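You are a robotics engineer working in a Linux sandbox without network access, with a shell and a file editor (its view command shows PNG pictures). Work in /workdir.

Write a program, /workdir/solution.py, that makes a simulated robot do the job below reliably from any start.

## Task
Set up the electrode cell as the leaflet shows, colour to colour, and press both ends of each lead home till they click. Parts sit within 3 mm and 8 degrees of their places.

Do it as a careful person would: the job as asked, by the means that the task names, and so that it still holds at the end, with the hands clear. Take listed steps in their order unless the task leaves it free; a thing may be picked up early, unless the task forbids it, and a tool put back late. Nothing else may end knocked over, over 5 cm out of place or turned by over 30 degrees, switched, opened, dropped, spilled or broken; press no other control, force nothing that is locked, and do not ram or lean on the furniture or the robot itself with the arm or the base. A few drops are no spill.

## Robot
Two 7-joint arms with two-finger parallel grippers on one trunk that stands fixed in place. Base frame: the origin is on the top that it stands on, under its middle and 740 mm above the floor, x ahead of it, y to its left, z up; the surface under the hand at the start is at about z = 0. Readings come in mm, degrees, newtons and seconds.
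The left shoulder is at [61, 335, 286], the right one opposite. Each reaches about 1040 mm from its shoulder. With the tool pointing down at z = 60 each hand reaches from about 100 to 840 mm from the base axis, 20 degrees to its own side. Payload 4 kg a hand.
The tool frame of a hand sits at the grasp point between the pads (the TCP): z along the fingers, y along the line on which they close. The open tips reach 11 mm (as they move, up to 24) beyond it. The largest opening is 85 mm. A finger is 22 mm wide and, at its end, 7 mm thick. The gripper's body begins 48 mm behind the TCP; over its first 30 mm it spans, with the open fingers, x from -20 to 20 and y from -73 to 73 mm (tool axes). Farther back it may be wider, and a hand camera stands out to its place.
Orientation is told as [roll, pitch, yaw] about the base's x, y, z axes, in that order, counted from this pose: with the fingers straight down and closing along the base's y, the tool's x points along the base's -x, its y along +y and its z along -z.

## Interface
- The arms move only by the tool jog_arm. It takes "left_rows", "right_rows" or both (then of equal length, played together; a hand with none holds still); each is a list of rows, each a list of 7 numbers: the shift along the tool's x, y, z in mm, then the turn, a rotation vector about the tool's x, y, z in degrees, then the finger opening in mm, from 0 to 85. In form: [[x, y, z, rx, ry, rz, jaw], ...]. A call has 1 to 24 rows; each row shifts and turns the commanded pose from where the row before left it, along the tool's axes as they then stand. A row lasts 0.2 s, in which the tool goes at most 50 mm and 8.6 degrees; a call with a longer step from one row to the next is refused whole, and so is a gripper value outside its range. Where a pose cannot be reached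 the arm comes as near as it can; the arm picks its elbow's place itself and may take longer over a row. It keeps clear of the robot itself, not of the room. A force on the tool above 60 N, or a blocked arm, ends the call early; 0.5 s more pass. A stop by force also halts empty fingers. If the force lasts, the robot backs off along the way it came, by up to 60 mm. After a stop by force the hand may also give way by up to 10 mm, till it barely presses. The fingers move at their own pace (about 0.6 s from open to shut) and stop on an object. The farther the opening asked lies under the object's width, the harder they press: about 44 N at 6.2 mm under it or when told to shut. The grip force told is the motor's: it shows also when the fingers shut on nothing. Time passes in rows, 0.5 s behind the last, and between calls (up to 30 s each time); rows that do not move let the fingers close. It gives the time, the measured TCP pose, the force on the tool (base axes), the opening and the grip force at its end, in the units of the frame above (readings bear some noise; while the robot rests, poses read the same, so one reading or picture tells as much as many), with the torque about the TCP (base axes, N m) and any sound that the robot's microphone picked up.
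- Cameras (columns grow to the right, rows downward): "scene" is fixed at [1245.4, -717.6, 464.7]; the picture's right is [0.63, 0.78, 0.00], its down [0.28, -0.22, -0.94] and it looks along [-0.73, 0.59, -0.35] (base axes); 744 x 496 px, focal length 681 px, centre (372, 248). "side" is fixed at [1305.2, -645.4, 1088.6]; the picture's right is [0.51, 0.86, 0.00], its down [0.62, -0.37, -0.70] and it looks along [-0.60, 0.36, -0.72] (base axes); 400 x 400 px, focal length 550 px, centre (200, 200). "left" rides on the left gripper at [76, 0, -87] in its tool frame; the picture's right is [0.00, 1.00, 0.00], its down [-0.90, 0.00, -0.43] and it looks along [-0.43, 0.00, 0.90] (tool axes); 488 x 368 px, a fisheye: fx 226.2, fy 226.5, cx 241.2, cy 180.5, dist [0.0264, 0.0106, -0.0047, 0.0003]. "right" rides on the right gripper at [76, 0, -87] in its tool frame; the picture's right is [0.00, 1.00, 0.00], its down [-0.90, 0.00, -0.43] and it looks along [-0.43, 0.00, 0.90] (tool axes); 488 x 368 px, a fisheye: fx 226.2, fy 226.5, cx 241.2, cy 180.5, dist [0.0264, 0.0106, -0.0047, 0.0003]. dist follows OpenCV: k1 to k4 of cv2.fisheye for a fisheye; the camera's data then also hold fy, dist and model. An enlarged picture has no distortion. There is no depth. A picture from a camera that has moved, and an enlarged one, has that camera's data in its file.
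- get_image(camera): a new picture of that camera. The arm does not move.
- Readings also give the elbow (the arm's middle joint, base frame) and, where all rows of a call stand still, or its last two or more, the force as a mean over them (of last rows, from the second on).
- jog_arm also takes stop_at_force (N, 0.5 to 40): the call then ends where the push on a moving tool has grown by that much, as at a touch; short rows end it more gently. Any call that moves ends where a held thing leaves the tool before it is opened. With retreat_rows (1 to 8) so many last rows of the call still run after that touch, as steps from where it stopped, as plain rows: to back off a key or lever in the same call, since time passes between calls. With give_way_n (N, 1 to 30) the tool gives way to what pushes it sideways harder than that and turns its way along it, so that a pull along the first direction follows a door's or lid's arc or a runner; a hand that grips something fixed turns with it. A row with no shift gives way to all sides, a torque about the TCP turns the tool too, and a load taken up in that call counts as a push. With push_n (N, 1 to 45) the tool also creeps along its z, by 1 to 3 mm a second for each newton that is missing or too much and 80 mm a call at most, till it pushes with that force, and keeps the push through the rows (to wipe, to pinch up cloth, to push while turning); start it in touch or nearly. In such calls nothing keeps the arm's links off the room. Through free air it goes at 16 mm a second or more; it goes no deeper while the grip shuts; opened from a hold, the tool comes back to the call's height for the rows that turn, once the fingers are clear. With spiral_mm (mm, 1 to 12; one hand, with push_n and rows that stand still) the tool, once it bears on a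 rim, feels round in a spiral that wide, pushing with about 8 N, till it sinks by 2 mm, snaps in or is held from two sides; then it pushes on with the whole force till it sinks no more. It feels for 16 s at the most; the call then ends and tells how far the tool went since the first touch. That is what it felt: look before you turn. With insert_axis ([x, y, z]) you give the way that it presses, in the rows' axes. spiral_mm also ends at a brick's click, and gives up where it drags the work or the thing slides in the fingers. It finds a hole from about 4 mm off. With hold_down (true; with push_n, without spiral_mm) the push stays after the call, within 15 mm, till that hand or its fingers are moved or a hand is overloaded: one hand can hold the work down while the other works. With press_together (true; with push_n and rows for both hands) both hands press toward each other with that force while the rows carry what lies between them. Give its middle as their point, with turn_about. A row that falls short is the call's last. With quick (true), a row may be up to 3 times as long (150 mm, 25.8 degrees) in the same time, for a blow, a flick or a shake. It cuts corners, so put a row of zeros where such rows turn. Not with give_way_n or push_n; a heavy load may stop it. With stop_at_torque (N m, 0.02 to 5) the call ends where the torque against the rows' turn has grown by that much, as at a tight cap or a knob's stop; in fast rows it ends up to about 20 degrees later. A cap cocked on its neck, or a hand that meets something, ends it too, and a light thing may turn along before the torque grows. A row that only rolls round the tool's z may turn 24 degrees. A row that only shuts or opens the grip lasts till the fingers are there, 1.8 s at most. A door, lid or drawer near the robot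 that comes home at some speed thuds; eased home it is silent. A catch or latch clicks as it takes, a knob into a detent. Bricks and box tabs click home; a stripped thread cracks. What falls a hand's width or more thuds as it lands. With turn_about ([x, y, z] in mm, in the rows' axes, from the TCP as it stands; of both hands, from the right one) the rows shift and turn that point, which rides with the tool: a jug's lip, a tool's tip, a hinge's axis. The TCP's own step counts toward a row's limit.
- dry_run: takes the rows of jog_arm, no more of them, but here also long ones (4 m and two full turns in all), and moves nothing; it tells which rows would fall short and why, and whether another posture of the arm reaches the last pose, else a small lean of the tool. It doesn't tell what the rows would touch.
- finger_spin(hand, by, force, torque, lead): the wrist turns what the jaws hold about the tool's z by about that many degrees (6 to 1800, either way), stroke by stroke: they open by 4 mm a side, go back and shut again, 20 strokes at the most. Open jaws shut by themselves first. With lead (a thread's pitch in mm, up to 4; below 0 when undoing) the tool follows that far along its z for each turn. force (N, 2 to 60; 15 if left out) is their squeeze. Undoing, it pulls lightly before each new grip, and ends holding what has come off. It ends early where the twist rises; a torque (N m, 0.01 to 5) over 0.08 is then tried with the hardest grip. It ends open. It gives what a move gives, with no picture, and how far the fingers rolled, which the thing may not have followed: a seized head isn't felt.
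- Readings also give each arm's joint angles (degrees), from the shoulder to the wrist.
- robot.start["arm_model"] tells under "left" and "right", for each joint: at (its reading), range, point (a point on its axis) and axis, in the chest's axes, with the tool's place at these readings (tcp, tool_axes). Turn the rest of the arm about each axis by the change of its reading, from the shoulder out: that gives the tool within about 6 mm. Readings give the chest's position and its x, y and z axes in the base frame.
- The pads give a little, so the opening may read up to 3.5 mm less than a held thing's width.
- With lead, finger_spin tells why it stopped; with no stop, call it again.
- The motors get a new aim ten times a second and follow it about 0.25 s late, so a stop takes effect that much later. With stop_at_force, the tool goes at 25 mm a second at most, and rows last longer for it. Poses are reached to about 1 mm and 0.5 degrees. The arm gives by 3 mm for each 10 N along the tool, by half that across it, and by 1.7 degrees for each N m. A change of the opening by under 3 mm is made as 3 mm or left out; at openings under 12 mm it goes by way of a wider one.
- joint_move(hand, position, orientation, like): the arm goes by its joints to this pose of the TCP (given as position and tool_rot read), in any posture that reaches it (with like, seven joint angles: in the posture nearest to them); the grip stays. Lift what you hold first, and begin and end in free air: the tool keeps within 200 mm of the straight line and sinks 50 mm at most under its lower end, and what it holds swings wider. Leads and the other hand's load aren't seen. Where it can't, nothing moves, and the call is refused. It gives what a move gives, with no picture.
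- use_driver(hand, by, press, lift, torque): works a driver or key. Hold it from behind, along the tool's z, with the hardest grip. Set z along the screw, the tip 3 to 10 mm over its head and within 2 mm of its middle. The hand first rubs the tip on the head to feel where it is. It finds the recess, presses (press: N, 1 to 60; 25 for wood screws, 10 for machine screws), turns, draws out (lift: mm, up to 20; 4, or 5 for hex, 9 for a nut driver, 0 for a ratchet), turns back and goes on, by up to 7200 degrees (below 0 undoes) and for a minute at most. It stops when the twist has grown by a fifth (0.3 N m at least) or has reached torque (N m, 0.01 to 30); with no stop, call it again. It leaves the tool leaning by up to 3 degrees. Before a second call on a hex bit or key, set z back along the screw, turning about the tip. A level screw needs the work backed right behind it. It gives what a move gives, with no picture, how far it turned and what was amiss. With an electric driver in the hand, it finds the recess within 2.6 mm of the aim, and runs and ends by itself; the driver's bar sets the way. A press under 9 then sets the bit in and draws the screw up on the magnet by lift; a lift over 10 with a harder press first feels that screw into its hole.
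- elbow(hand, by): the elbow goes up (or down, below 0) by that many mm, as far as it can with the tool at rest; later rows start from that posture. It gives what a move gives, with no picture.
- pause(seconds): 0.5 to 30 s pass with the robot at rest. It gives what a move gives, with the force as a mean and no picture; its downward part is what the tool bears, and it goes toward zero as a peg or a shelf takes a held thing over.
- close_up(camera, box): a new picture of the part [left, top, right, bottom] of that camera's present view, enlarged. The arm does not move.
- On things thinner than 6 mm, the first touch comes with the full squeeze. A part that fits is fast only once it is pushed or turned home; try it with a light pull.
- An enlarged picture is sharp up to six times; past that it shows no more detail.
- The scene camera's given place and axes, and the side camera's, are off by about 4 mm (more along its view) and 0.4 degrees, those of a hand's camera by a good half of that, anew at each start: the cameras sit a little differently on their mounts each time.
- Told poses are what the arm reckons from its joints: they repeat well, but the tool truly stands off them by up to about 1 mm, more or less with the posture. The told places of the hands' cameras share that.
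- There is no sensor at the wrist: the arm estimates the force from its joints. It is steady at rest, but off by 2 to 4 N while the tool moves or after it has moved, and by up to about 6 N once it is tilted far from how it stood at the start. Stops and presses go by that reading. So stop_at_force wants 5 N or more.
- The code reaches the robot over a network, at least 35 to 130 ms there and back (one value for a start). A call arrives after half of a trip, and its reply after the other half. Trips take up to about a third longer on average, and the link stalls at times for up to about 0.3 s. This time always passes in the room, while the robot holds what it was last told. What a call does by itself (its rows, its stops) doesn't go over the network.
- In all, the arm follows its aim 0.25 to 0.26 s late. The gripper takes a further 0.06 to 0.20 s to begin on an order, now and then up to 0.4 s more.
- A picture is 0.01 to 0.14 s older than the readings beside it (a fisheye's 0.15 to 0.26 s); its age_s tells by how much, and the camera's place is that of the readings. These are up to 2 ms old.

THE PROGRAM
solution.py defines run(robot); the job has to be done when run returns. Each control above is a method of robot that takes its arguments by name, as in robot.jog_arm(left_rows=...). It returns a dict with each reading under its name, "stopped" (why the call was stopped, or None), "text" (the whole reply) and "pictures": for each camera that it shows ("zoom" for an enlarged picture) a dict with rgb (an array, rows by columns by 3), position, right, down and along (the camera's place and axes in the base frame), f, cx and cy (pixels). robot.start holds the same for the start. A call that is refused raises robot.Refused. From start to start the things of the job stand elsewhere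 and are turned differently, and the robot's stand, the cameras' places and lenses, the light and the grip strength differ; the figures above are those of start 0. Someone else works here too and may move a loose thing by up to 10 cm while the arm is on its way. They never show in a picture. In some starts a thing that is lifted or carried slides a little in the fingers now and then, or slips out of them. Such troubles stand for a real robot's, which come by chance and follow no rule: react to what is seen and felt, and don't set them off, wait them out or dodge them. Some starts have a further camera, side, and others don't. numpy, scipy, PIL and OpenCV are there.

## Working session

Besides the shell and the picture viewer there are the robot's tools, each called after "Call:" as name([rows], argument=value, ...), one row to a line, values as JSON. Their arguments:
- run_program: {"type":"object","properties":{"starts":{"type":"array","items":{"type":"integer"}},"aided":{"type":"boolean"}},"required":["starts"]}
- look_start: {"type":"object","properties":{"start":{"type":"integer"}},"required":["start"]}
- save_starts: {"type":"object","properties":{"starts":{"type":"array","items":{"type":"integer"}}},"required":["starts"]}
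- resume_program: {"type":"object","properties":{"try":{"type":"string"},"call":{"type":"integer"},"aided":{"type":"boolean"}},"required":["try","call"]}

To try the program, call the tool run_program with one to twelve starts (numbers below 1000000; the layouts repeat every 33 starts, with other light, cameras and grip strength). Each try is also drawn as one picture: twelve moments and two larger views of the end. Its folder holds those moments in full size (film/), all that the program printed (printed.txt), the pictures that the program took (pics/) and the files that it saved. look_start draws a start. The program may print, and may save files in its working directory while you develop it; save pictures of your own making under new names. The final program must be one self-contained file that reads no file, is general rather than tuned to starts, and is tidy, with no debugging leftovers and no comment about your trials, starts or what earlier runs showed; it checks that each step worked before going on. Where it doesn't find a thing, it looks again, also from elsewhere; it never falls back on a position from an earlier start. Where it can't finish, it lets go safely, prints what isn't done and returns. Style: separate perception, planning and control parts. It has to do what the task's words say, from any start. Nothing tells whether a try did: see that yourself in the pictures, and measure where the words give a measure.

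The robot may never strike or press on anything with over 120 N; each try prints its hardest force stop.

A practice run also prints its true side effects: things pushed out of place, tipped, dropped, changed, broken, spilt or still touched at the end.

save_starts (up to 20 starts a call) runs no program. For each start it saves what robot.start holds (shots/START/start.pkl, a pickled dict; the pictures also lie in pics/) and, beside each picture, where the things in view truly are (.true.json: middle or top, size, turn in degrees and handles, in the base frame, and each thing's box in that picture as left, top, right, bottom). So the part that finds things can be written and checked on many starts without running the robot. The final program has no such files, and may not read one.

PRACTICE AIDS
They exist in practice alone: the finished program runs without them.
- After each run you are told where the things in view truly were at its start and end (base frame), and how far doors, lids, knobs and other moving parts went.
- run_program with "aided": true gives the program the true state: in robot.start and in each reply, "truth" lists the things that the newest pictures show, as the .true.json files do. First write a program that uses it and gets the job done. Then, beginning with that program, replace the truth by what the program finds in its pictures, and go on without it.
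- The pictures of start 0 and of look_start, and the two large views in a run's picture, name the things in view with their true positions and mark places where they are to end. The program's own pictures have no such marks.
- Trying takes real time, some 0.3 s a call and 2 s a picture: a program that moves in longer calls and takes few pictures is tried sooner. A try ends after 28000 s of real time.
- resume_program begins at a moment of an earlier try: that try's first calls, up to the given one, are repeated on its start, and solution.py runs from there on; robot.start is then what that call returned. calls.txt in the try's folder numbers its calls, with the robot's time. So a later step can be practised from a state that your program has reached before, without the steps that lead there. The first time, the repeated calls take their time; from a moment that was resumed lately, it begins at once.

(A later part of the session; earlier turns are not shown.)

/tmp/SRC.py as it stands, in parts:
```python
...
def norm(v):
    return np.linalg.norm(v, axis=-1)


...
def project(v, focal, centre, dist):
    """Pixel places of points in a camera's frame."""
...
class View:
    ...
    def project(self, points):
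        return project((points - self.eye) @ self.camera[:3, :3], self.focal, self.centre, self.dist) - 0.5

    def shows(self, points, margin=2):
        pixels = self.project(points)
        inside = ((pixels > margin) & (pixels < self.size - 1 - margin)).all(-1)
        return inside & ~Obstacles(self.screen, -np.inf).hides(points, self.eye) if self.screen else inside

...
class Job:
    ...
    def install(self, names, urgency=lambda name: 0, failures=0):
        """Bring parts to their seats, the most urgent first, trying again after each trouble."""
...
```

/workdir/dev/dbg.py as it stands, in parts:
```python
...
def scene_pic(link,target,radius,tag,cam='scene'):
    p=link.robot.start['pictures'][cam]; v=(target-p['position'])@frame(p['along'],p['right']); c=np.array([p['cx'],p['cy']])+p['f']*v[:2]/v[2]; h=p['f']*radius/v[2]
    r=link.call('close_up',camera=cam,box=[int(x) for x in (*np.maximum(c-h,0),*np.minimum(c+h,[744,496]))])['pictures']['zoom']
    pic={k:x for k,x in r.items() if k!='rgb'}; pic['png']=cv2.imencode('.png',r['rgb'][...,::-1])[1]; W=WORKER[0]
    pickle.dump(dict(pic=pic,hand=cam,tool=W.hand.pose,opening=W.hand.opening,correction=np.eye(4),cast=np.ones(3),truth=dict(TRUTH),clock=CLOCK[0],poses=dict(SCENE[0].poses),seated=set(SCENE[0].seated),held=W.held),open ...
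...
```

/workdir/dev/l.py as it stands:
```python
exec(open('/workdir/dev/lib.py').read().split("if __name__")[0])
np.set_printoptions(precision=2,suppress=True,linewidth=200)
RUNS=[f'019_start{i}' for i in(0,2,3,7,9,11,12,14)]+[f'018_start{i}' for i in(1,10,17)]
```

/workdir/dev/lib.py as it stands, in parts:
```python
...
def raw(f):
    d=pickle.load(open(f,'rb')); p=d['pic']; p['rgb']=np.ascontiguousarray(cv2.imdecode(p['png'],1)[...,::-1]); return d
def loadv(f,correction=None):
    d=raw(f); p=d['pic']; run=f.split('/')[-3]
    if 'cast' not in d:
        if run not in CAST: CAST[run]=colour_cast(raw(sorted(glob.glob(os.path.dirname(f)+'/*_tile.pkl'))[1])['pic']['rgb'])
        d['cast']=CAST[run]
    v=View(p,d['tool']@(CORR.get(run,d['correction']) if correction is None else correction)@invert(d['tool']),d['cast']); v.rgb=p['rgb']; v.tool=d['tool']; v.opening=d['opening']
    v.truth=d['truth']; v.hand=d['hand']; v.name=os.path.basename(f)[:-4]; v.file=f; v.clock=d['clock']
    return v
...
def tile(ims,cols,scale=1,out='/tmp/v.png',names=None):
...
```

View /tmp/v.png

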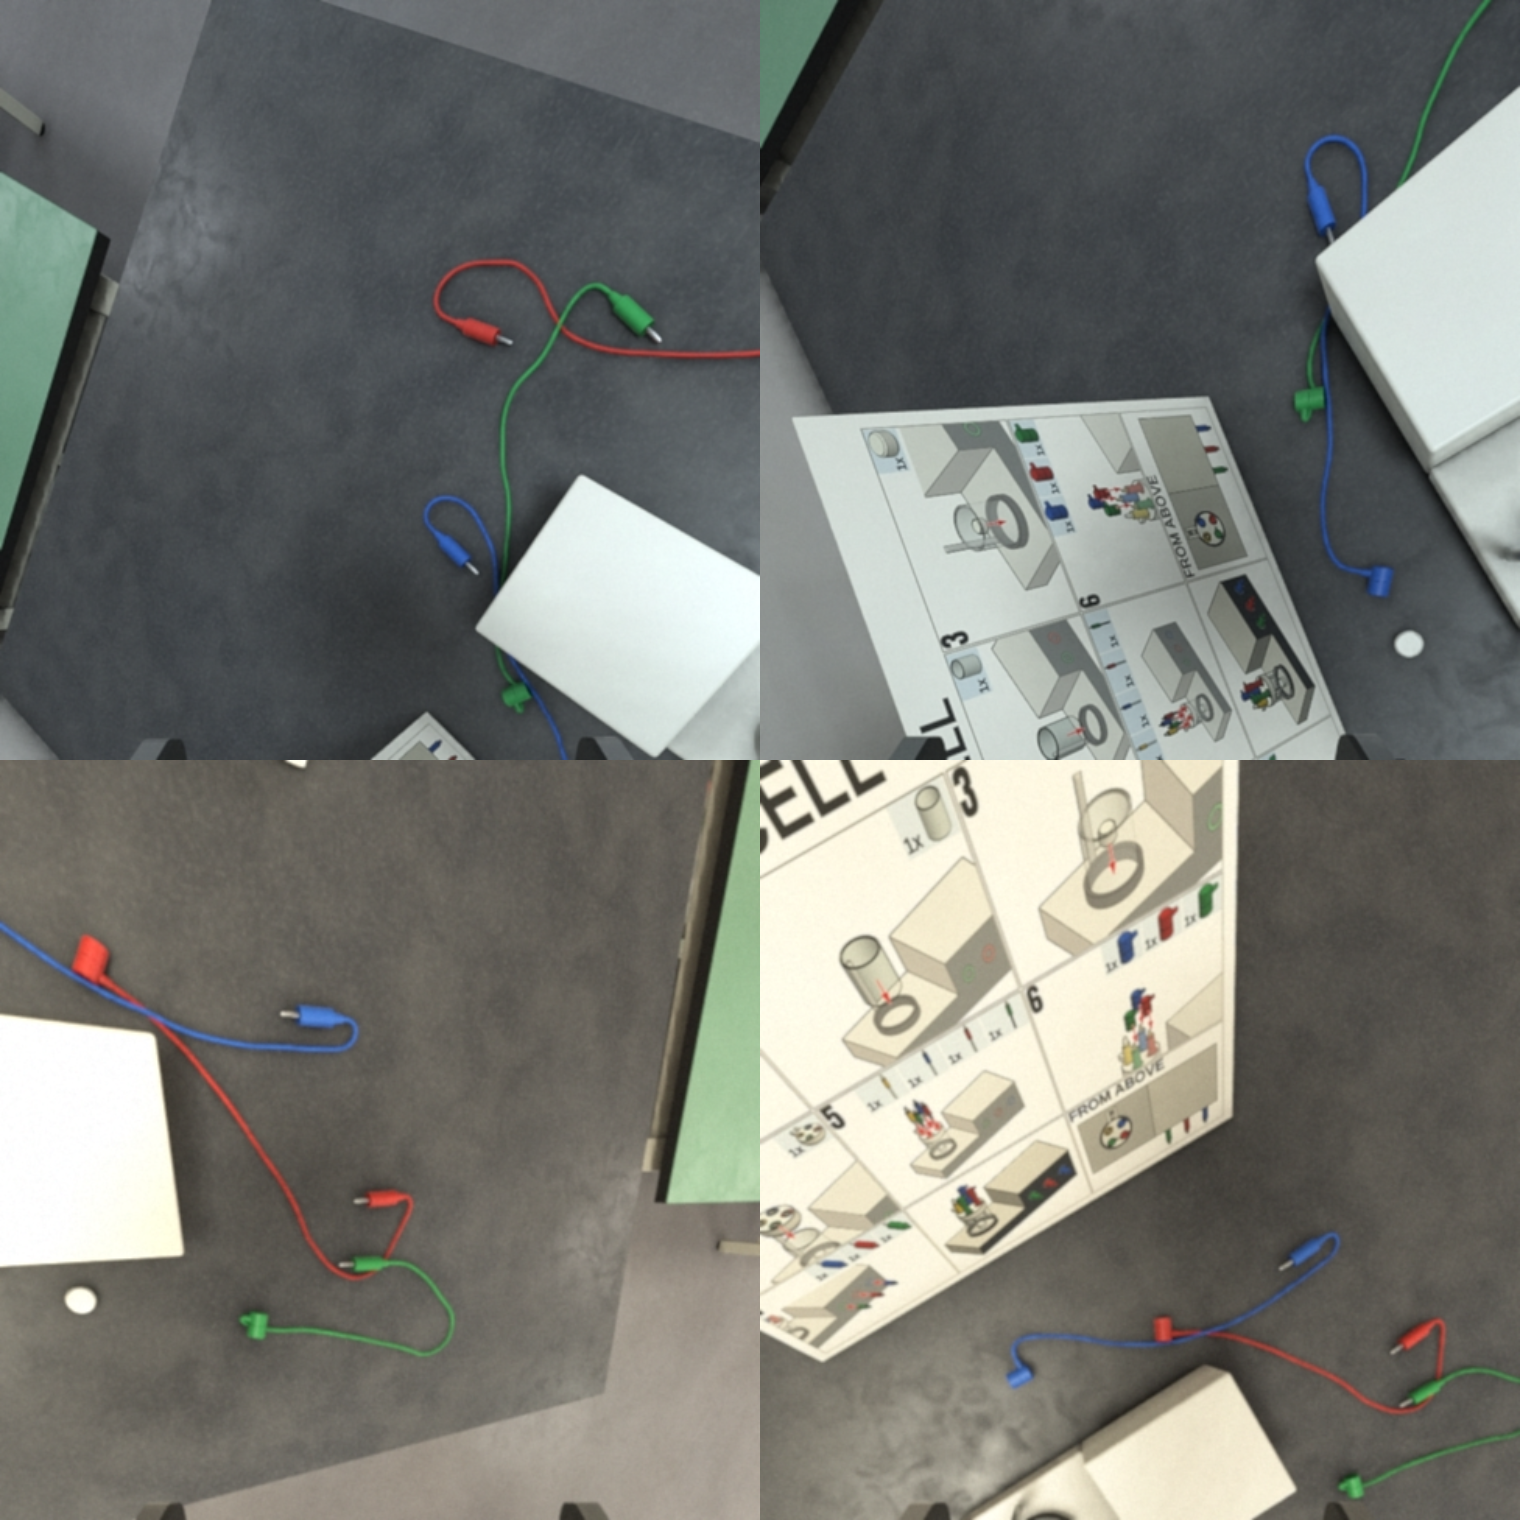

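```bash
cd /workdir; cat > /tmp/a.py <<'E'
exec(open('/workdir/dev/l.py').read())
ims=[];names=[]
for r,n in(('042_start16',260),('042_start38',283)):
    C=[]
    for f in sorted(glob.glob(f'/workdir/runs/{r}/v/v*.pkl')):
        if int(os.path.basename(f)[1:5])>n: break
        d=raw(f); c=np.array(d['truth']['green connector']['centre'],float); v=loadv(f)
        if v.shows(c[None],12).all() and (c-v.eye)@v.camera[:3,2]>0:
            px=v.focal[0]/norm(c-v.eye); x,y=v.project(c); h=int(32*px); im=cv2.getRectSubPix(v.rgb,(2*h,2*h),(float(x),float(y)))
            C.append((px,cv2.resize(im,(380,380),interpolation=cv2.INTER_CUBIC),v.name))
    C.sort(key=lambda c:-c[0]); C=(C*4)[:4]; ims+=[c[1] for c in C]; names+=[c[2] for c in C]
tile(ims,4,1,names=names)
E
python3 /tmp/a.py; ls runs | grep -E 'start(5|16)$' | tr '\n' ' '
```

```text
018_start5 031_start16 031_start5 032_start16 032_start5 033_start5 034_start5 035_start5 036_start16 037_start16 038_start16 041_start16 042_start16 
```

View /tmp/v.png

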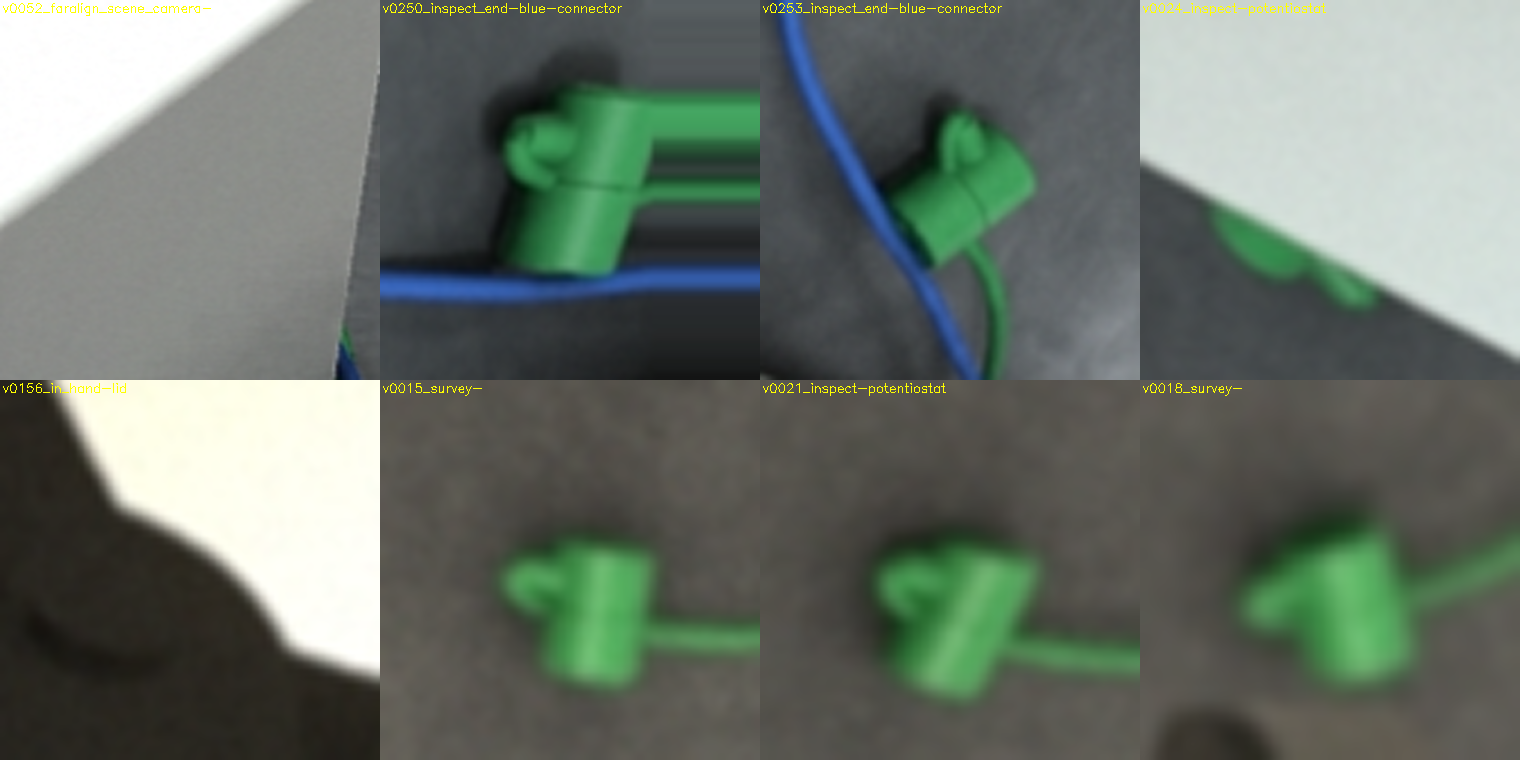

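```bash
cd /workdir; cat > dev/x11.py <<'E'
def go(job):
    S=job.scene
    scene_pic(job.hand.link,np.array([700,-150,0.]),300,'before')
    try: job.install(['green connector'])
    finally: scene_pic(job.hand.link,np.array([700,-150,0.]),300,'after')
E
sed -n '265,269p' runs/042_start38/calls.txt; python3 dev/res.py 042_38 267 dev/x11.py; cat dev/lo.sh
```

```text
265 404.7 s jog_arm
266 405.8 s pause
267 406.0 s close_up
268 407.7 s jog_arm
269 408.8 s pause
#!/bin/bash
# lo.sh run start first last
r=$(ls -d /workdir/runs/*$1_start$2); awk -v a=$3 -v b=$4 '{if(match($0,/#[0-9]+/)){n=substr($0,RSTART+1,RLENGTH-1)+0} if(n>=a&&n<=b)print}' $r/log.txt | sed -e "s/'stop_at_force'/saf/; s/the force on the tool changed by as much as was asked; the.*backed//; s/jog_a //; s/stopped in row/STOP/" | cut -c1-${W:-230}
```

Call:
resume_program(try="042_start38", call=267, aided=true)

```text
start 38: the program ran to its end; ended at 805 s after 291 calls; force stops 0; side effects: green clip on the floor; picture: runs/043_start38/film.png
truly, at the start (base frame, mm): glass cell middle [289.0, -285.0, 30.0], turned 67.0 degrees; stirring magnet middle [608.0, -212.0, 6.0], turned -109.0 degrees; cell lid middle [421.0, -255.0, 11.0], turned -99.0 degrees; green electrode middle [268.0, -156.0, 51.0], turned -19.0 degrees; red electrode middle [192.0, -130.0, 51.0], turned -19.0 degrees; blue electrode middle [306.0, -168.0, 51.0], turned -19.0 degrees; yellow gas tube middle [230.0, -143.0, 52.0], turned -19.0 degrees; green connector middle [734.0, -246.0, 7.0], turned 167.0 degrees; green plug middle [843.0, -203.0, 6.0], turned -91.0 degrees; red connector middle [655.0, -10.0, 8.0], turned -27.0 degrees; red plug middle [859.0, -147.0, 6.0], turned 96.0 degrees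; blue connector middle [518.0, 28.0, 8.0], turned 86.0 degrees; blue plug middle [801.0, -18.0, 6.0], turned 96.0 degrees; leaflet middle [594.0, 219.0, 133.0], turned -1.0 degrees; potentiostat middle [530.0, -118.0, 56.0], turned 0.0 degrees; blue lead middle [682.0, -11.0, 4.0]
truly, at the end (base frame, mm): glass cell middle [455.0, -118.0, 65.0], turned 13.0 degrees; stirring magnet middle [454.0, -118.0, 45.0], turned -104.0 degrees; cell lid middle [455.0, -105.0, 98.0], turned -2.0 degrees; green electrode middle [440.0, -130.0, 106.0], turned -92.0 degrees; red electrode middle [467.0, -131.0, 106.0], turned -112.0 degrees; blue electrode middle [468.0, -104.0, 106.0], turned -52.0 degrees; yellow gas tube middle [441.0, -103.0, 107.0], turned -120.0 degrees; green connector middle [1254.0, 426.0, -729.0], turned -178.0 degrees; green plug middle [1355.0, 304.0, -637.0], turned -106.0 degrees; red connector middle [655.0, -10.0, 8.0], turned -27.0 degrees; red plug middle [864.0, -56.0, 6.0], turned 113.0 degrees; blue connector middle [518.0, 28.0, 8.0], turned 86.0 degrees; blue plug middle [801.0, -18.0, 6.0], turned 96.0 degrees; potentiostat middle [530.0, -118.0, 56.0], turned 0.0 degrees; blue lead middle [682.0, -11.0, 4.0]; leaflet middle [594.0, 219.0, 133.0], turned -1.0 degrees
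EXC Trouble("the green connector isn't found")
```

```bash
cd /workdir && ls && ls dev && wc -l src/*.py && ls -d runs/* 2>/dev/null | tail -5; cat dev/hi.sh dev/lo.sh dev/mk.sh
```

```text
dev
pics
runs
shots
solution.py
src
start0
base.py
dbg.py
e1.py
e10.py
e2.py
e3.py
e4.py
e5.py
e6.py
e7.py
e8.py
e9.py
ed.py
grid.py
hi.sh
kin.py
l.py
lib.py
lo.sh
mk.sh
ov.py
res.py
rt.py
s1.py
sheet.py
sum.py
t1.py
t10.py
t11.py
t12.py
t13.py
t14.py
t15.py
t16.py
t17.py
t18.py
t19.py
t2.py
t20.py
t21.py
t22.py
t23.py
t24.py
t25.py
t26.py
t27.py
t28.py
t29.py
t3.py
t30.py
t31.py
t32.py
t4.py
t5.py
t6.py
t7.py
t8.py
t9.py
tab.py
tn.py
tr.py
x1.py
x10.py
x11.py
x2.py
x3.py
x4.py
x5.py
x6.py
x7.py
x8.py
x9.py
   197 src/a_geometry.py
   290 src/b_view.py
   301 src/c_things.py
   238 src/d_motion.py
   414 src/e_plan.py
   202 src/f_hand.py
   307 src/g_observer.py
   304 src/h_worker.py
   170 src/i_job.py
  2423 total
runs/042_start44
runs/042_start48
runs/042_start50
runs/042_start51
runs/043_start38
#!/bin/bash
# hi.sh run-number start [grep pattern]
r=$(ls -d /workdir/runs/*$1_start$2); grep '^>' $r/log.txt | grep -E "${3:-.}" | cut -c2-${W:-210}
#!/bin/bash
# lo.sh run start first last
r=$(ls -d /workdir/runs/*$1_start$2); awk -v a=$3 -v b=$4 '{if(match($0,/#[0-9]+/)){n=substr($0,RSTART+1,RLENGTH-1)+0} if(n>=a&&n<=b)print}' $r/log.txt | sed -e "s/'stop_at_force'/saf/; s/the force on the tool changed by as much as was asked; the.*backed//; s/jog_a //; s/stopped in row/STOP/" | cut -c1-${W:-230}
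#!/bin/bash
cd /workdir; cat "$@" > solution.py
```

```bash
cd /workdir && cat src/h_worker.py src/i_job.py
```

```text
class Helper:
    """The other hand. It waits out of the way, looks from the side at a connector that is being put on,
    and holds the potentiostat while a plug is pushed in."""

    def __init__(self, hand, working_hand, scene):
        self.hand, self.working_hand, self.scene = hand, working_hand, scene

    def world(self, without=()):
        world = self.scene.obstacles(without, other_arm=False)
        world.solids += self.working_hand.solids()
        return world

    def travel(self, stations, posture):
        try:
            return self.hand.travel(self.world(), stations, posture, self.scene.cruise())
        finally:
            self.scene.other_arm = self.hand.solids()

    def park(self):
        hand, world = self.hand, self.world()
        tools = pose([300, -270 * self.scene.open_side, 500], DOWN @ turn(Z, np.arange(0, 360, 30.0)))
        postures, cost = hand.arm.best_postures(tools[:, None], world)
        cost += squeeze(world.room(tools, hand_spheres(85)) - 20) + abs(postures - hand.joints).max(-1)
        any(self.travel([tools[i]], postures[i]) for i in cheapest(cost)[:4])

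    def look(self, target, **wishes):
        """A picture of a place at the working hand's fingertips, if there is a way to see it."""
        hand = self.hand
        for distance in (270, 350):
            for tool, posture in plan_view(hand.arm, self.world(), hand.joints, target, distance, (40, 55, 30), spare=70, **wishes):
                if self.travel([tool], posture):
                    return hand.picture(target, 45)
        return None

    @contextmanager
    def holding(self, advance):
        """Bear down on the potentiostat, clear of the working hand as that goes on by the advance."""
        hand, scene = self.hand, self.scene
        try:
            hand.grip(0)
            room = self.world(["potentiostat"])
            room.solids += placed(pose(advance), self.working_hand.solids())
            places = carry(scene.poses["potentiostat"], block([30, 70, 110], [15, 40], [84]))
            for tool, posture in plan_touch(hand.arm, room, places):
                if self.travel([backed(tool, 30), tool], posture):
                    if not hand.feel(backed(tool, -6), 2.5):
                        hand.hold_down(25)
                    break
            yield
        finally:
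            hand.go(backed(hand.aim, 40), 15)
            self.park()


class Worker:
    """Takes parts and puts them where they belong."""

    def __init__(self, hand, helper, scene, observer):
        self.hand, self.helper, self.scene, self.observer = hand, helper, scene, observer
        self.held = None                # the part's pose in the tool frame
        self.source = None              # the tool pose and the posture at which it was taken

    def travel(self, stations, posture, world=None, cruise=None):
        if not self.hand.travel(world or self.scene.obstacles(), stations, posture, self.scene.cruise() if cruise is None else cruise):
            raise Trouble("the hand finds no way")

    @contextmanager
    def gripping(self, tool, gape):
        """Come the last of the way to a pose with open fingers; should the grip go wrong, open and back out."""
        hand = self.hand
        try:
            hand.feel(hand.line_up(tool, axis(tool, 2), (36, 20)))
            if gap(hand.pose, tool)[0] > 2.5:
                raise Trouble("something is under the fingers")
            yield
        except Trouble:
            self.scene.misses.append(tool)
            if hand.jaw < gape:
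                hand.feel(tool)
                hand.grip(gape)
            hand.go(backed(tool, HOVER), 10)
            raise

    def lift(self, height):
        """Go straight up, unless what is held is caught on something."""
        top = shifted(self.hand.aim, height * Z)
        if not any(self.hand.feel(top, 5, 12) for _ in range(2)):
            raise Trouble("the load is caught")

    def take(self, name, plan):
        """Grip a part and lift it clear."""
        hand, scene, how = self.hand, self.scene, HANDLING[sort_of(name)]
        expected = scene.poses[name]
        tool = expected @ plan.grasp
        hand.grip(plan.gape)
        self.travel([backed(tool, HOVER), tool], plan.pick_posture)
        if not self.observer.refine(name):
            scene.misses.append(tool)
            raise Trouble(f"the {name} isn't where it was")
        tool = shifted(tool, (origin(scene.poses[name]) - origin(expected)) * [1, 1, 0])
        with self.gripping(tool, plan.gape):
            hand.grip(how.hold)
            if not how.width - 3.5 < hand.opening < how.width + 1.5 + plan.gape - how.gape:
                raise Trouble(f"the fingers don't hold the {name}")
            held = centred(name, invert(hand.pose) @ scene.poses[name])
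            self.lift(how.lift + 10)
        self.held, self.source, hand.load = held, (tool, plan.pick_posture), load_spheres(name, held)
        del scene.poses[name]
        scene.unrack(name)
        self.check_grip(name)

    def holds(self, name):
        """Whether the part is in the fingers; if it has slipped out, it is taken to lie below them."""
        how = HANDLING[sort_of(name)]
        if self.held is not None and self.hand.opening < (how.width + how.hold) / 2 - 0.5:
            self.scene.lose(name, origin(self.hand.pose @ self.held))
            self.held = self.hand.load = None
        return self.held is not None

    def check_grip(self, name):
        if not self.holds(name):
            raise Trouble(f"the {name} has slipped out")

    def let_go(self, name, opening, then=None):
        """Open, perhaps close again above what has dropped, and back out. Then open so that nothing stays in the fingers."""
        hand = self.hand
        self.scene.poses[name] = hand.pose @ self.held
        hand.grip(opening)
        self.held = hand.load = None
        if then:
            hand.rest()
            hand.grip(then)
        hand.go(backed(hand.aim, 20), 7)
        hand.go(backed(hand.aim, 30))
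        if sort_of(name) in TAILS:
            hand.grip(45)

    def put_down(self, name, tool, posture):
        """Carry the held part to a free spot, where the tool has this pose, and leave it there."""
        hand, lift = self.hand, HANDLING[sort_of(name)].lift
        self.travel([shifted(tool, (lift + 10) * Z), tool], posture, self.scene.tethered(name))
        self.check_grip(name)
        with suppress(Trouble):                           # a part that has swung in the fingers touches early
            hand.feel(shifted(hand.line_up(tool, -Z, (lift + 4, lift)), -1.5 * Z), 2)
        hand.ease(-Z)
        self.let_go(name, hand.opening + 12)

    def put_back(self, name):
        """Leave the part where it was taken from; if there is no way there, below the hand."""
        with suppress(Trouble):
            if self.holds(name):
                self.put_down(name, *self.source)
        if self.holds(name):
            self.hand.feel(shifted(self.hand.aim, (self.source[0][2, 3] - self.hand.aim[2, 3]) * Z), 5)
            self.let_go(name, self.hand.opening + 12)

    def fetch(self, name, plan):
        self.take(name, plan)
        self.put_down(name, plan.goal @ invert(self.held), plan.place_posture)

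    def hoist(self, name, plan):
        """Lift an end of a lead by its cable, and lay it out elsewhere."""
        hand, scene = self.hand, self.scene
        hand.grip(CORD_GAPE)
        self.travel([backed(plan.tool, HOVER), plan.tool], plan.pick_posture)
        with self.gripping(plan.tool, CORD_GAPE):
            hand.grip(0)
            self.lift(50)
            if hand.opening < 0.8:
                raise Trouble("the fingers don't hold the cable")
        try:
            world, height = scene.tethered(name, plan.hang - 2 * KINDS[name].size, [name]), max(plan.hang + 60, 190)
            hand.feel(hand.arm.raised(hand.aim, height), 5, 12)
            hand.load = np.array([[*(hand.aim[2, :3] * -depth + 20 * Z), 15] for depth in np.arange(15, plan.hang - 15, 20)])
            self.travel([hand.arm.raised(plan.touchdown, height), plan.touchdown, plan.release], plan.place_posture, world, 0)
            hand.rest(1.5)
            hand.feel(plan.touchdown, 5, 10)
            hand.feel(plan.release, 5, 10)
        finally:
            scene.lose(name, origin(hand.pose) + origin(plan.touchdown - plan.release) * 0.7)
            hand.load = None
            hand.grip(30)
            hand.go(backed(hand.aim, 50), 15)

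    def lay_out(self, name, plan):
        """Lift a lead clear by its connector and let its plug down in the open. Otherwise the plug would be
        dragged against the potentiostat."""
        hand, scene, plug_name = self.hand, self.scene, ends_of(colour_of(name))[0]
        for tool, posture in plan_layout(hand.arm, scene, name, plan.goal @ invert(self.held), plan.place_posture):
            if hand.travel(scene.obstacles(), [tool], posture, scene.cruise()):
                self.check_grip(name)
                scene.poses[plug_name] = pose(origin(tool) * [1, 1, 0]) @ KINDS[plug_name].rests[0].attitude
        if hand.aim[2, 3] > DANGLE:
            hand.rest(3)
            hand.go(shifted(hand.aim, (DANGLE - 10 - hand.aim[2, 3]) * Z), 15)

    def present(self, name, plan):
        """Carry the held part to just before its seat. Gives the tool pose at which it is in there, and the way in."""
        scene, observer, how = self.scene, self.observer, HANDLING[sort_of(name)]
        for _ in range(3):
            tool, way = plan.goal @ invert(self.held), -axis(plan.goal, 2)
            self.travel([shifted(tool, -(how.entry + STANDOFF) * way), tool], plan.place_posture, scene.tethered(name))
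            self.check_grip(name)
            seat, before = scene.seat(name), self.held
            self.held = observer.sight(name, before, self.helper) if sort_of(name) in TAILS else observer.in_hand(name, before)
            self.hand.load = load_spheres(name, self.held)
            if np.less(gap(before, self.held), (6, 6)).all():
                return shifted(plan.goal, origin(scene.seat(name) - seat)) @ invert(self.held), way
            plan = self.replan(name)
        raise Trouble(f"the {name} keeps moving in the fingers")

    def replan(self, name):
        """A way into its seat for a part as it is held now."""
        plan = plan_seat(self.hand.arm, self.scene, name, invert(self.held), self.hand.joints)
        if plan.cost == np.inf:
            raise Trouble(f"the {name} has moved in the fingers")
        return plan

    def steadied(self, name, advance):
        return self.helper.holding(advance) if sort_of(name) == "plug" else nullcontext()

    def insert(self, name, plan):
        """Carry the held part to its seat, put it in and let go. Tells whether it clicked."""
        hand, how = self.hand, HANDLING[sort_of(name)]
        tool, way = self.present(name, plan)
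        start, clicks = hand.aim, hand.link.clicks
        with self.steadied(name, origin(tool - start)):
            try:
                (self.mate if sort_of(name) in TAILS else self.push_in)(name, tool, way)
            except Trouble:
                self.scene.misses.append(tool)
                hand.go(start, 5)
                raise
            self.let_go(name, how.leave, 12 if name == "magnet" else None)
        return hand.link.clicks > clicks

    def push_in(self, name, tool, way):
        """Take the tool along the way to the pose at which the held part is in its seat."""
        hand, how = self.hand, HANDLING[sort_of(name)]
        home = hand.line_up(tool, way, (how.entry + 9, how.entry + 3))
        if name == "magnet":
            hand.feel(home, 2)
        else:
            hand.feel(shifted(home, 4 * way), 2)
            if origin(tool - hand.pose) @ way > 2:
                hand.seek(way)
            hand.ease(way)
        if origin(tool - hand.pose) @ way > 2.5:
            raise Trouble(f"the {name} doesn't go in")

    def mate(self, name, tool, way):
        """Find the seat of the held end by light touches round where it is expected, and push it in."""
        hand, how = self.hand, HANDLING[sort_of(name)]
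        inside = 0.8 * how.entry + 0.3
        for touch in range(4 if sort_of(name) == "connector" else 8):
            goal = shifted(tool, frame(way, X + Z) @ heading(137.5 * touch) * 1.15 * np.sqrt(touch))
            hand.go(shifted(goal, -(how.entry + 13) * way), 5)
            hand.go(shifted(hand.line_up(goal, way, (how.entry + 8, how.entry + 3)), -(how.entry + 1.5) * way))
            idle = hand.force
            hand.press(shifted(goal, -(inside - 1) * way), way, idle, 6, 1.5)
            self.check_grip(name)
            if origin(goal - hand.pose) @ way < inside:
                hand.press(shifted(goal, 4 * way), way, idle, 30)
                hand.rest()
                return hand.ease(way)
            hand.go(shifted(hand.aim, -10 * way), 5)
        raise Trouble(f"the {name} doesn't go in")

    def press_home(self, name):
        """Press on an end that is in its seat; tells whether it clicked, or is as far in as it goes."""
        hand, way, clicks = self.hand, -axis(self.scene.seat(name), 2), self.hand.link.clicks
        gape, hold = (18, 7) if sort_of(name) == "plug" else (0, 0)
        hand.grip(gape)
        for tool, posture in plan_press(hand.arm, self.scene, name):
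            start = shifted(tool, -12 * way)
            if hand.travel(self.scene.obstacles(), [backed(start, HOVER), start], posture, self.scene.cruise()):
                with self.steadied(name, origin(tool - hand.pose)):
                    with self.gripping(start, gape):
                        hand.grip(hold)
                    firm = hand.press(shifted(tool, 5 * way), way, hand.force, 32)
                    hand.rest()
                    hand.go(shifted(hand.pose, -4 * way), 5)
                    hand.grip(gape)
                    hand.go(backed(hand.aim, HOVER), 10)
                return firm or hand.link.clicks > clicks
        return False

    def drag(self, opening, start, end, posture):
        """Touch the magnet's top with a fingertip, and drag it along. One that leans is touched early."""
        hand = self.hand
        hand.grip(opening)
        self.travel([backed(start, HOVER), start], posture)
        aim, idle = hand.line_up(start, axis(start, 2), (52, 46)), hand.force
        hand.feel(backed(aim, -3), 2)
        if -3 < hand.pose[2, 3] - start[2, 3] < 14:
            hand.press(shifted(start, -3 * Z), -Z, idle, 5, 1)
            for _ in range(4):
                rest = origin(end - hand.pose) * [1, 1, 0]
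                if norm(rest) > 0.5:
                    hand.go(shifted(hand.aim, rest), 2)
        hand.go(backed(hand.aim, 8), 4)
        hand.go(backed(hand.aim, HOVER), 15)


# ======================================================================================
# The job
# ======================================================================================

class Job:
    ATTEMPTS = 8

    def __init__(self, robot):
        link = Link(robot)
        open_side = np.sign(robot.start["pictures"]["scene"]["position"][1])
        self.hand, other_hand = (Hand(link, name) for name in ("left", "right")[::int(open_side)])
        self.scene = Scene(open_side)
        self.observer = Observer(self.hand, self.scene)
        self.helper = Helper(other_hand, self.hand, self.scene)
        self.worker = Worker(self.hand, self.helper, self.scene, self.observer)

    def prepare(self):
        """Take the other arm out of the way and get to know the table."""
        scene, observer = self.scene, self.observer
        for hand in (self.helper.hand, self.hand):
            hand.go(hand.arm.raised(hand.aim, 380))
        self.helper.park()
        self.helper.hand.cast = self.hand.link.colour_cast(self.helper.hand.name)
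        tiles = observer.survey()
        scene.note("leaflet", find_leaflet(tiles, scene.open_side)[0])
        observer.sketch(["potentiostat", "holder", "lid", "glass", "magnet", *PLUGS, *CONNECTORS], tiles)
        observer.locate("potentiostat")
        observer.calibrate()
        observer.locate("potentiostat")
        observer.align_scene_camera()
        observer.locate("holder")

    def rearrange(self, name, direct, toll):
        """Move a part to a handier spot, if that saves more than the toll on the direct cost; tells whether it was moved."""
        scene, arm = self.scene, self.hand.arm
        if direct <= 5 + toll:
            return False
        poses, onward = handy_poses(arm, scene, name)
        fetch = plan_fetch(arm, scene, name, poses, onward)
        least, ideal = min(direct, fetch.cost + toll), max(onward.min(initial=20), 4) + toll
        if sort_of(name) in TAILS and least > ideal + 4:
            hoist = plan_hoist(arm, scene, name, self.observer.inspect_cord(name))
            if hoist.cost + ideal < least:
                self.worker.hoist(name, hoist)
                return True
        if least < direct:
            self.worker.fetch(name, fetch)
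        return least < direct

    def pick(self, name):
        """Take a part so that it can be put in; one that lies awkwardly is first moved."""
        scene, arm, plan = self.scene, self.hand.arm, Plan()
        for toll in (2, 4, 6, np.inf):
            if name not in [f"{colour} electrode" for colour in scene.racked]:
                self.observer.locate(name)
            if name == "magnet" and not is_upright(scene.poses[name]):
                self.worker.drag(*plan_topple(arm, scene))
                continue
            plan = Plan() if name in scene.doubtful and toll < np.inf else plan_install(arm, scene, name)
            if not self.rearrange(name, plan.cost, toll):
                break
            plan = Plan()
        if plan.cost == np.inf:
            raise Trouble(f"the hand can't get at the {name}")
        self.worker.take(name, plan)
        return plan

    def put_in(self, name, plan):
        """Put the held part in, at the third go if need be, each time in another way; tells whether it clicked."""
        try:
            for _ in range(2):
                with suppress(Trouble):
                    return self.worker.insert(name, plan)
                self.worker.check_grip(name)
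                plan = self.worker.replan(name)
            return self.worker.insert(name, plan)
        finally:
            if name in CONNECTORS:
                self.helper.park()

    def centre_magnet(self):
        scene = self.scene
        for _ in range(10):
            if is_upright(scene.poses["magnet"]) and gap(scene.poses["magnet"], scene.seat("magnet"))[0] < 1.9:
                return
            self.worker.drag(*plan_nudge(self.hand.arm, scene))
            if not self.observer.check("magnet"):
                break
        raise Trouble("the magnet doesn't get to the middle of the glass")

    def attempt(self, name, again):
        """One try at bringing a part to its seat. After a failed one, things may be elsewhere: even in their seats."""
        scene, observer, sort, clicked = self.scene, self.observer, sort_of(name), False
        if sort == "plug":
            observer.find_sockets()
        elif again and name == "glass":
            observer.locate("potentiostat")
        elif again and sort == "electrode" and scene.racked:
            observer.locate("holder")
        if not (again and observer.check(name)):
            plan = self.pick(name)
            if sort == "connector" and not scene.seated.intersection(ends_of(colour_of(name))):
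                self.worker.lay_out(name, plan)
            clicked = self.put_in(name, plan)
            if not observer.check(name):
                raise Trouble(f"the {name} isn't in its seat")
        if sort in TAILS and (not clicked or scene.is_proud(name)):
            if not (self.worker.press_home(name) and observer.check(name)) or scene.is_proud(name):
                raise Trouble(f"the {name} doesn't click")
        if name == "magnet":
            self.centre_magnet()
        scene.seated.add(name)
        scene.misses.clear()

    def install(self, names, urgency=lambda name: 0, failures=0):
        """Bring parts to their seats, the most urgent first, trying again after each trouble."""
        failures = dict.fromkeys(names, failures)
        while failures:
            name = min(failures, key=lambda one: (failures[one] // 2, -urgency(one)))
            try:
                self.attempt(name, failures[name] > 0)
                del failures[name]
            except Trouble:
                self.worker.put_back(name)
                failures[name] += 1
                if failures[name] == self.ATTEMPTS:
                    raise

    def distance(self, name, other):
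        """How far a part lies, seen from above, from the seat of another."""
        known = name in self.scene.poses
        return norm(origin(self.scene.poses[name] - self.scene.seat(other))[:2]) if known else np.inf

    def connector_urgency(self, name):
        """First comes the one at the back, which the others would hem in; then the nearest, as a far lead is dragged across it."""
        return np.inf if HOLES[colour_of(name)][1] > 0 else -self.distance(name, name)

    def plug_urgency(self, name):
        """First come plugs that another would cover; else the cables lie best if the nearest to the cell is first."""
        return -min(70, *(self.distance(name, other) for other in PLUGS if other != name)) - SOCKETS[colour_of(name)] / 100

    def do(self):
        scene = self.scene
        self.prepare()
        for name in SEATS:
            if sort_of(name) not in TAILS:
                self.install([name])
        self.install(CONNECTORS, self.connector_urgency)
        self.observer.sketch(PLUGS, self.observer.survey())
        self.install(PLUGS, self.plug_urgency)
        for name in CONNECTORS + PLUGS:
            if not self.observer.check(name) or scene.is_proud(name):
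                scene.seated.remove(name)
                self.install([name], failures=1)

    def withdraw(self):
        """Take both hands well clear."""
        with suppress(Trouble):
            self.observer.stand_over(np.array([350, 200 * self.scene.open_side, 0.0]), 520, (90, 75, 60), spare=340)


def run(robot):
    job = Job(robot)
    try:
        job.do()
    except Trouble as trouble:
        print(f"Given up, as {trouble}. Not done:", ", ".join(name for name in SEATS if name not in job.scene.seated))
    job.withdraw()
```

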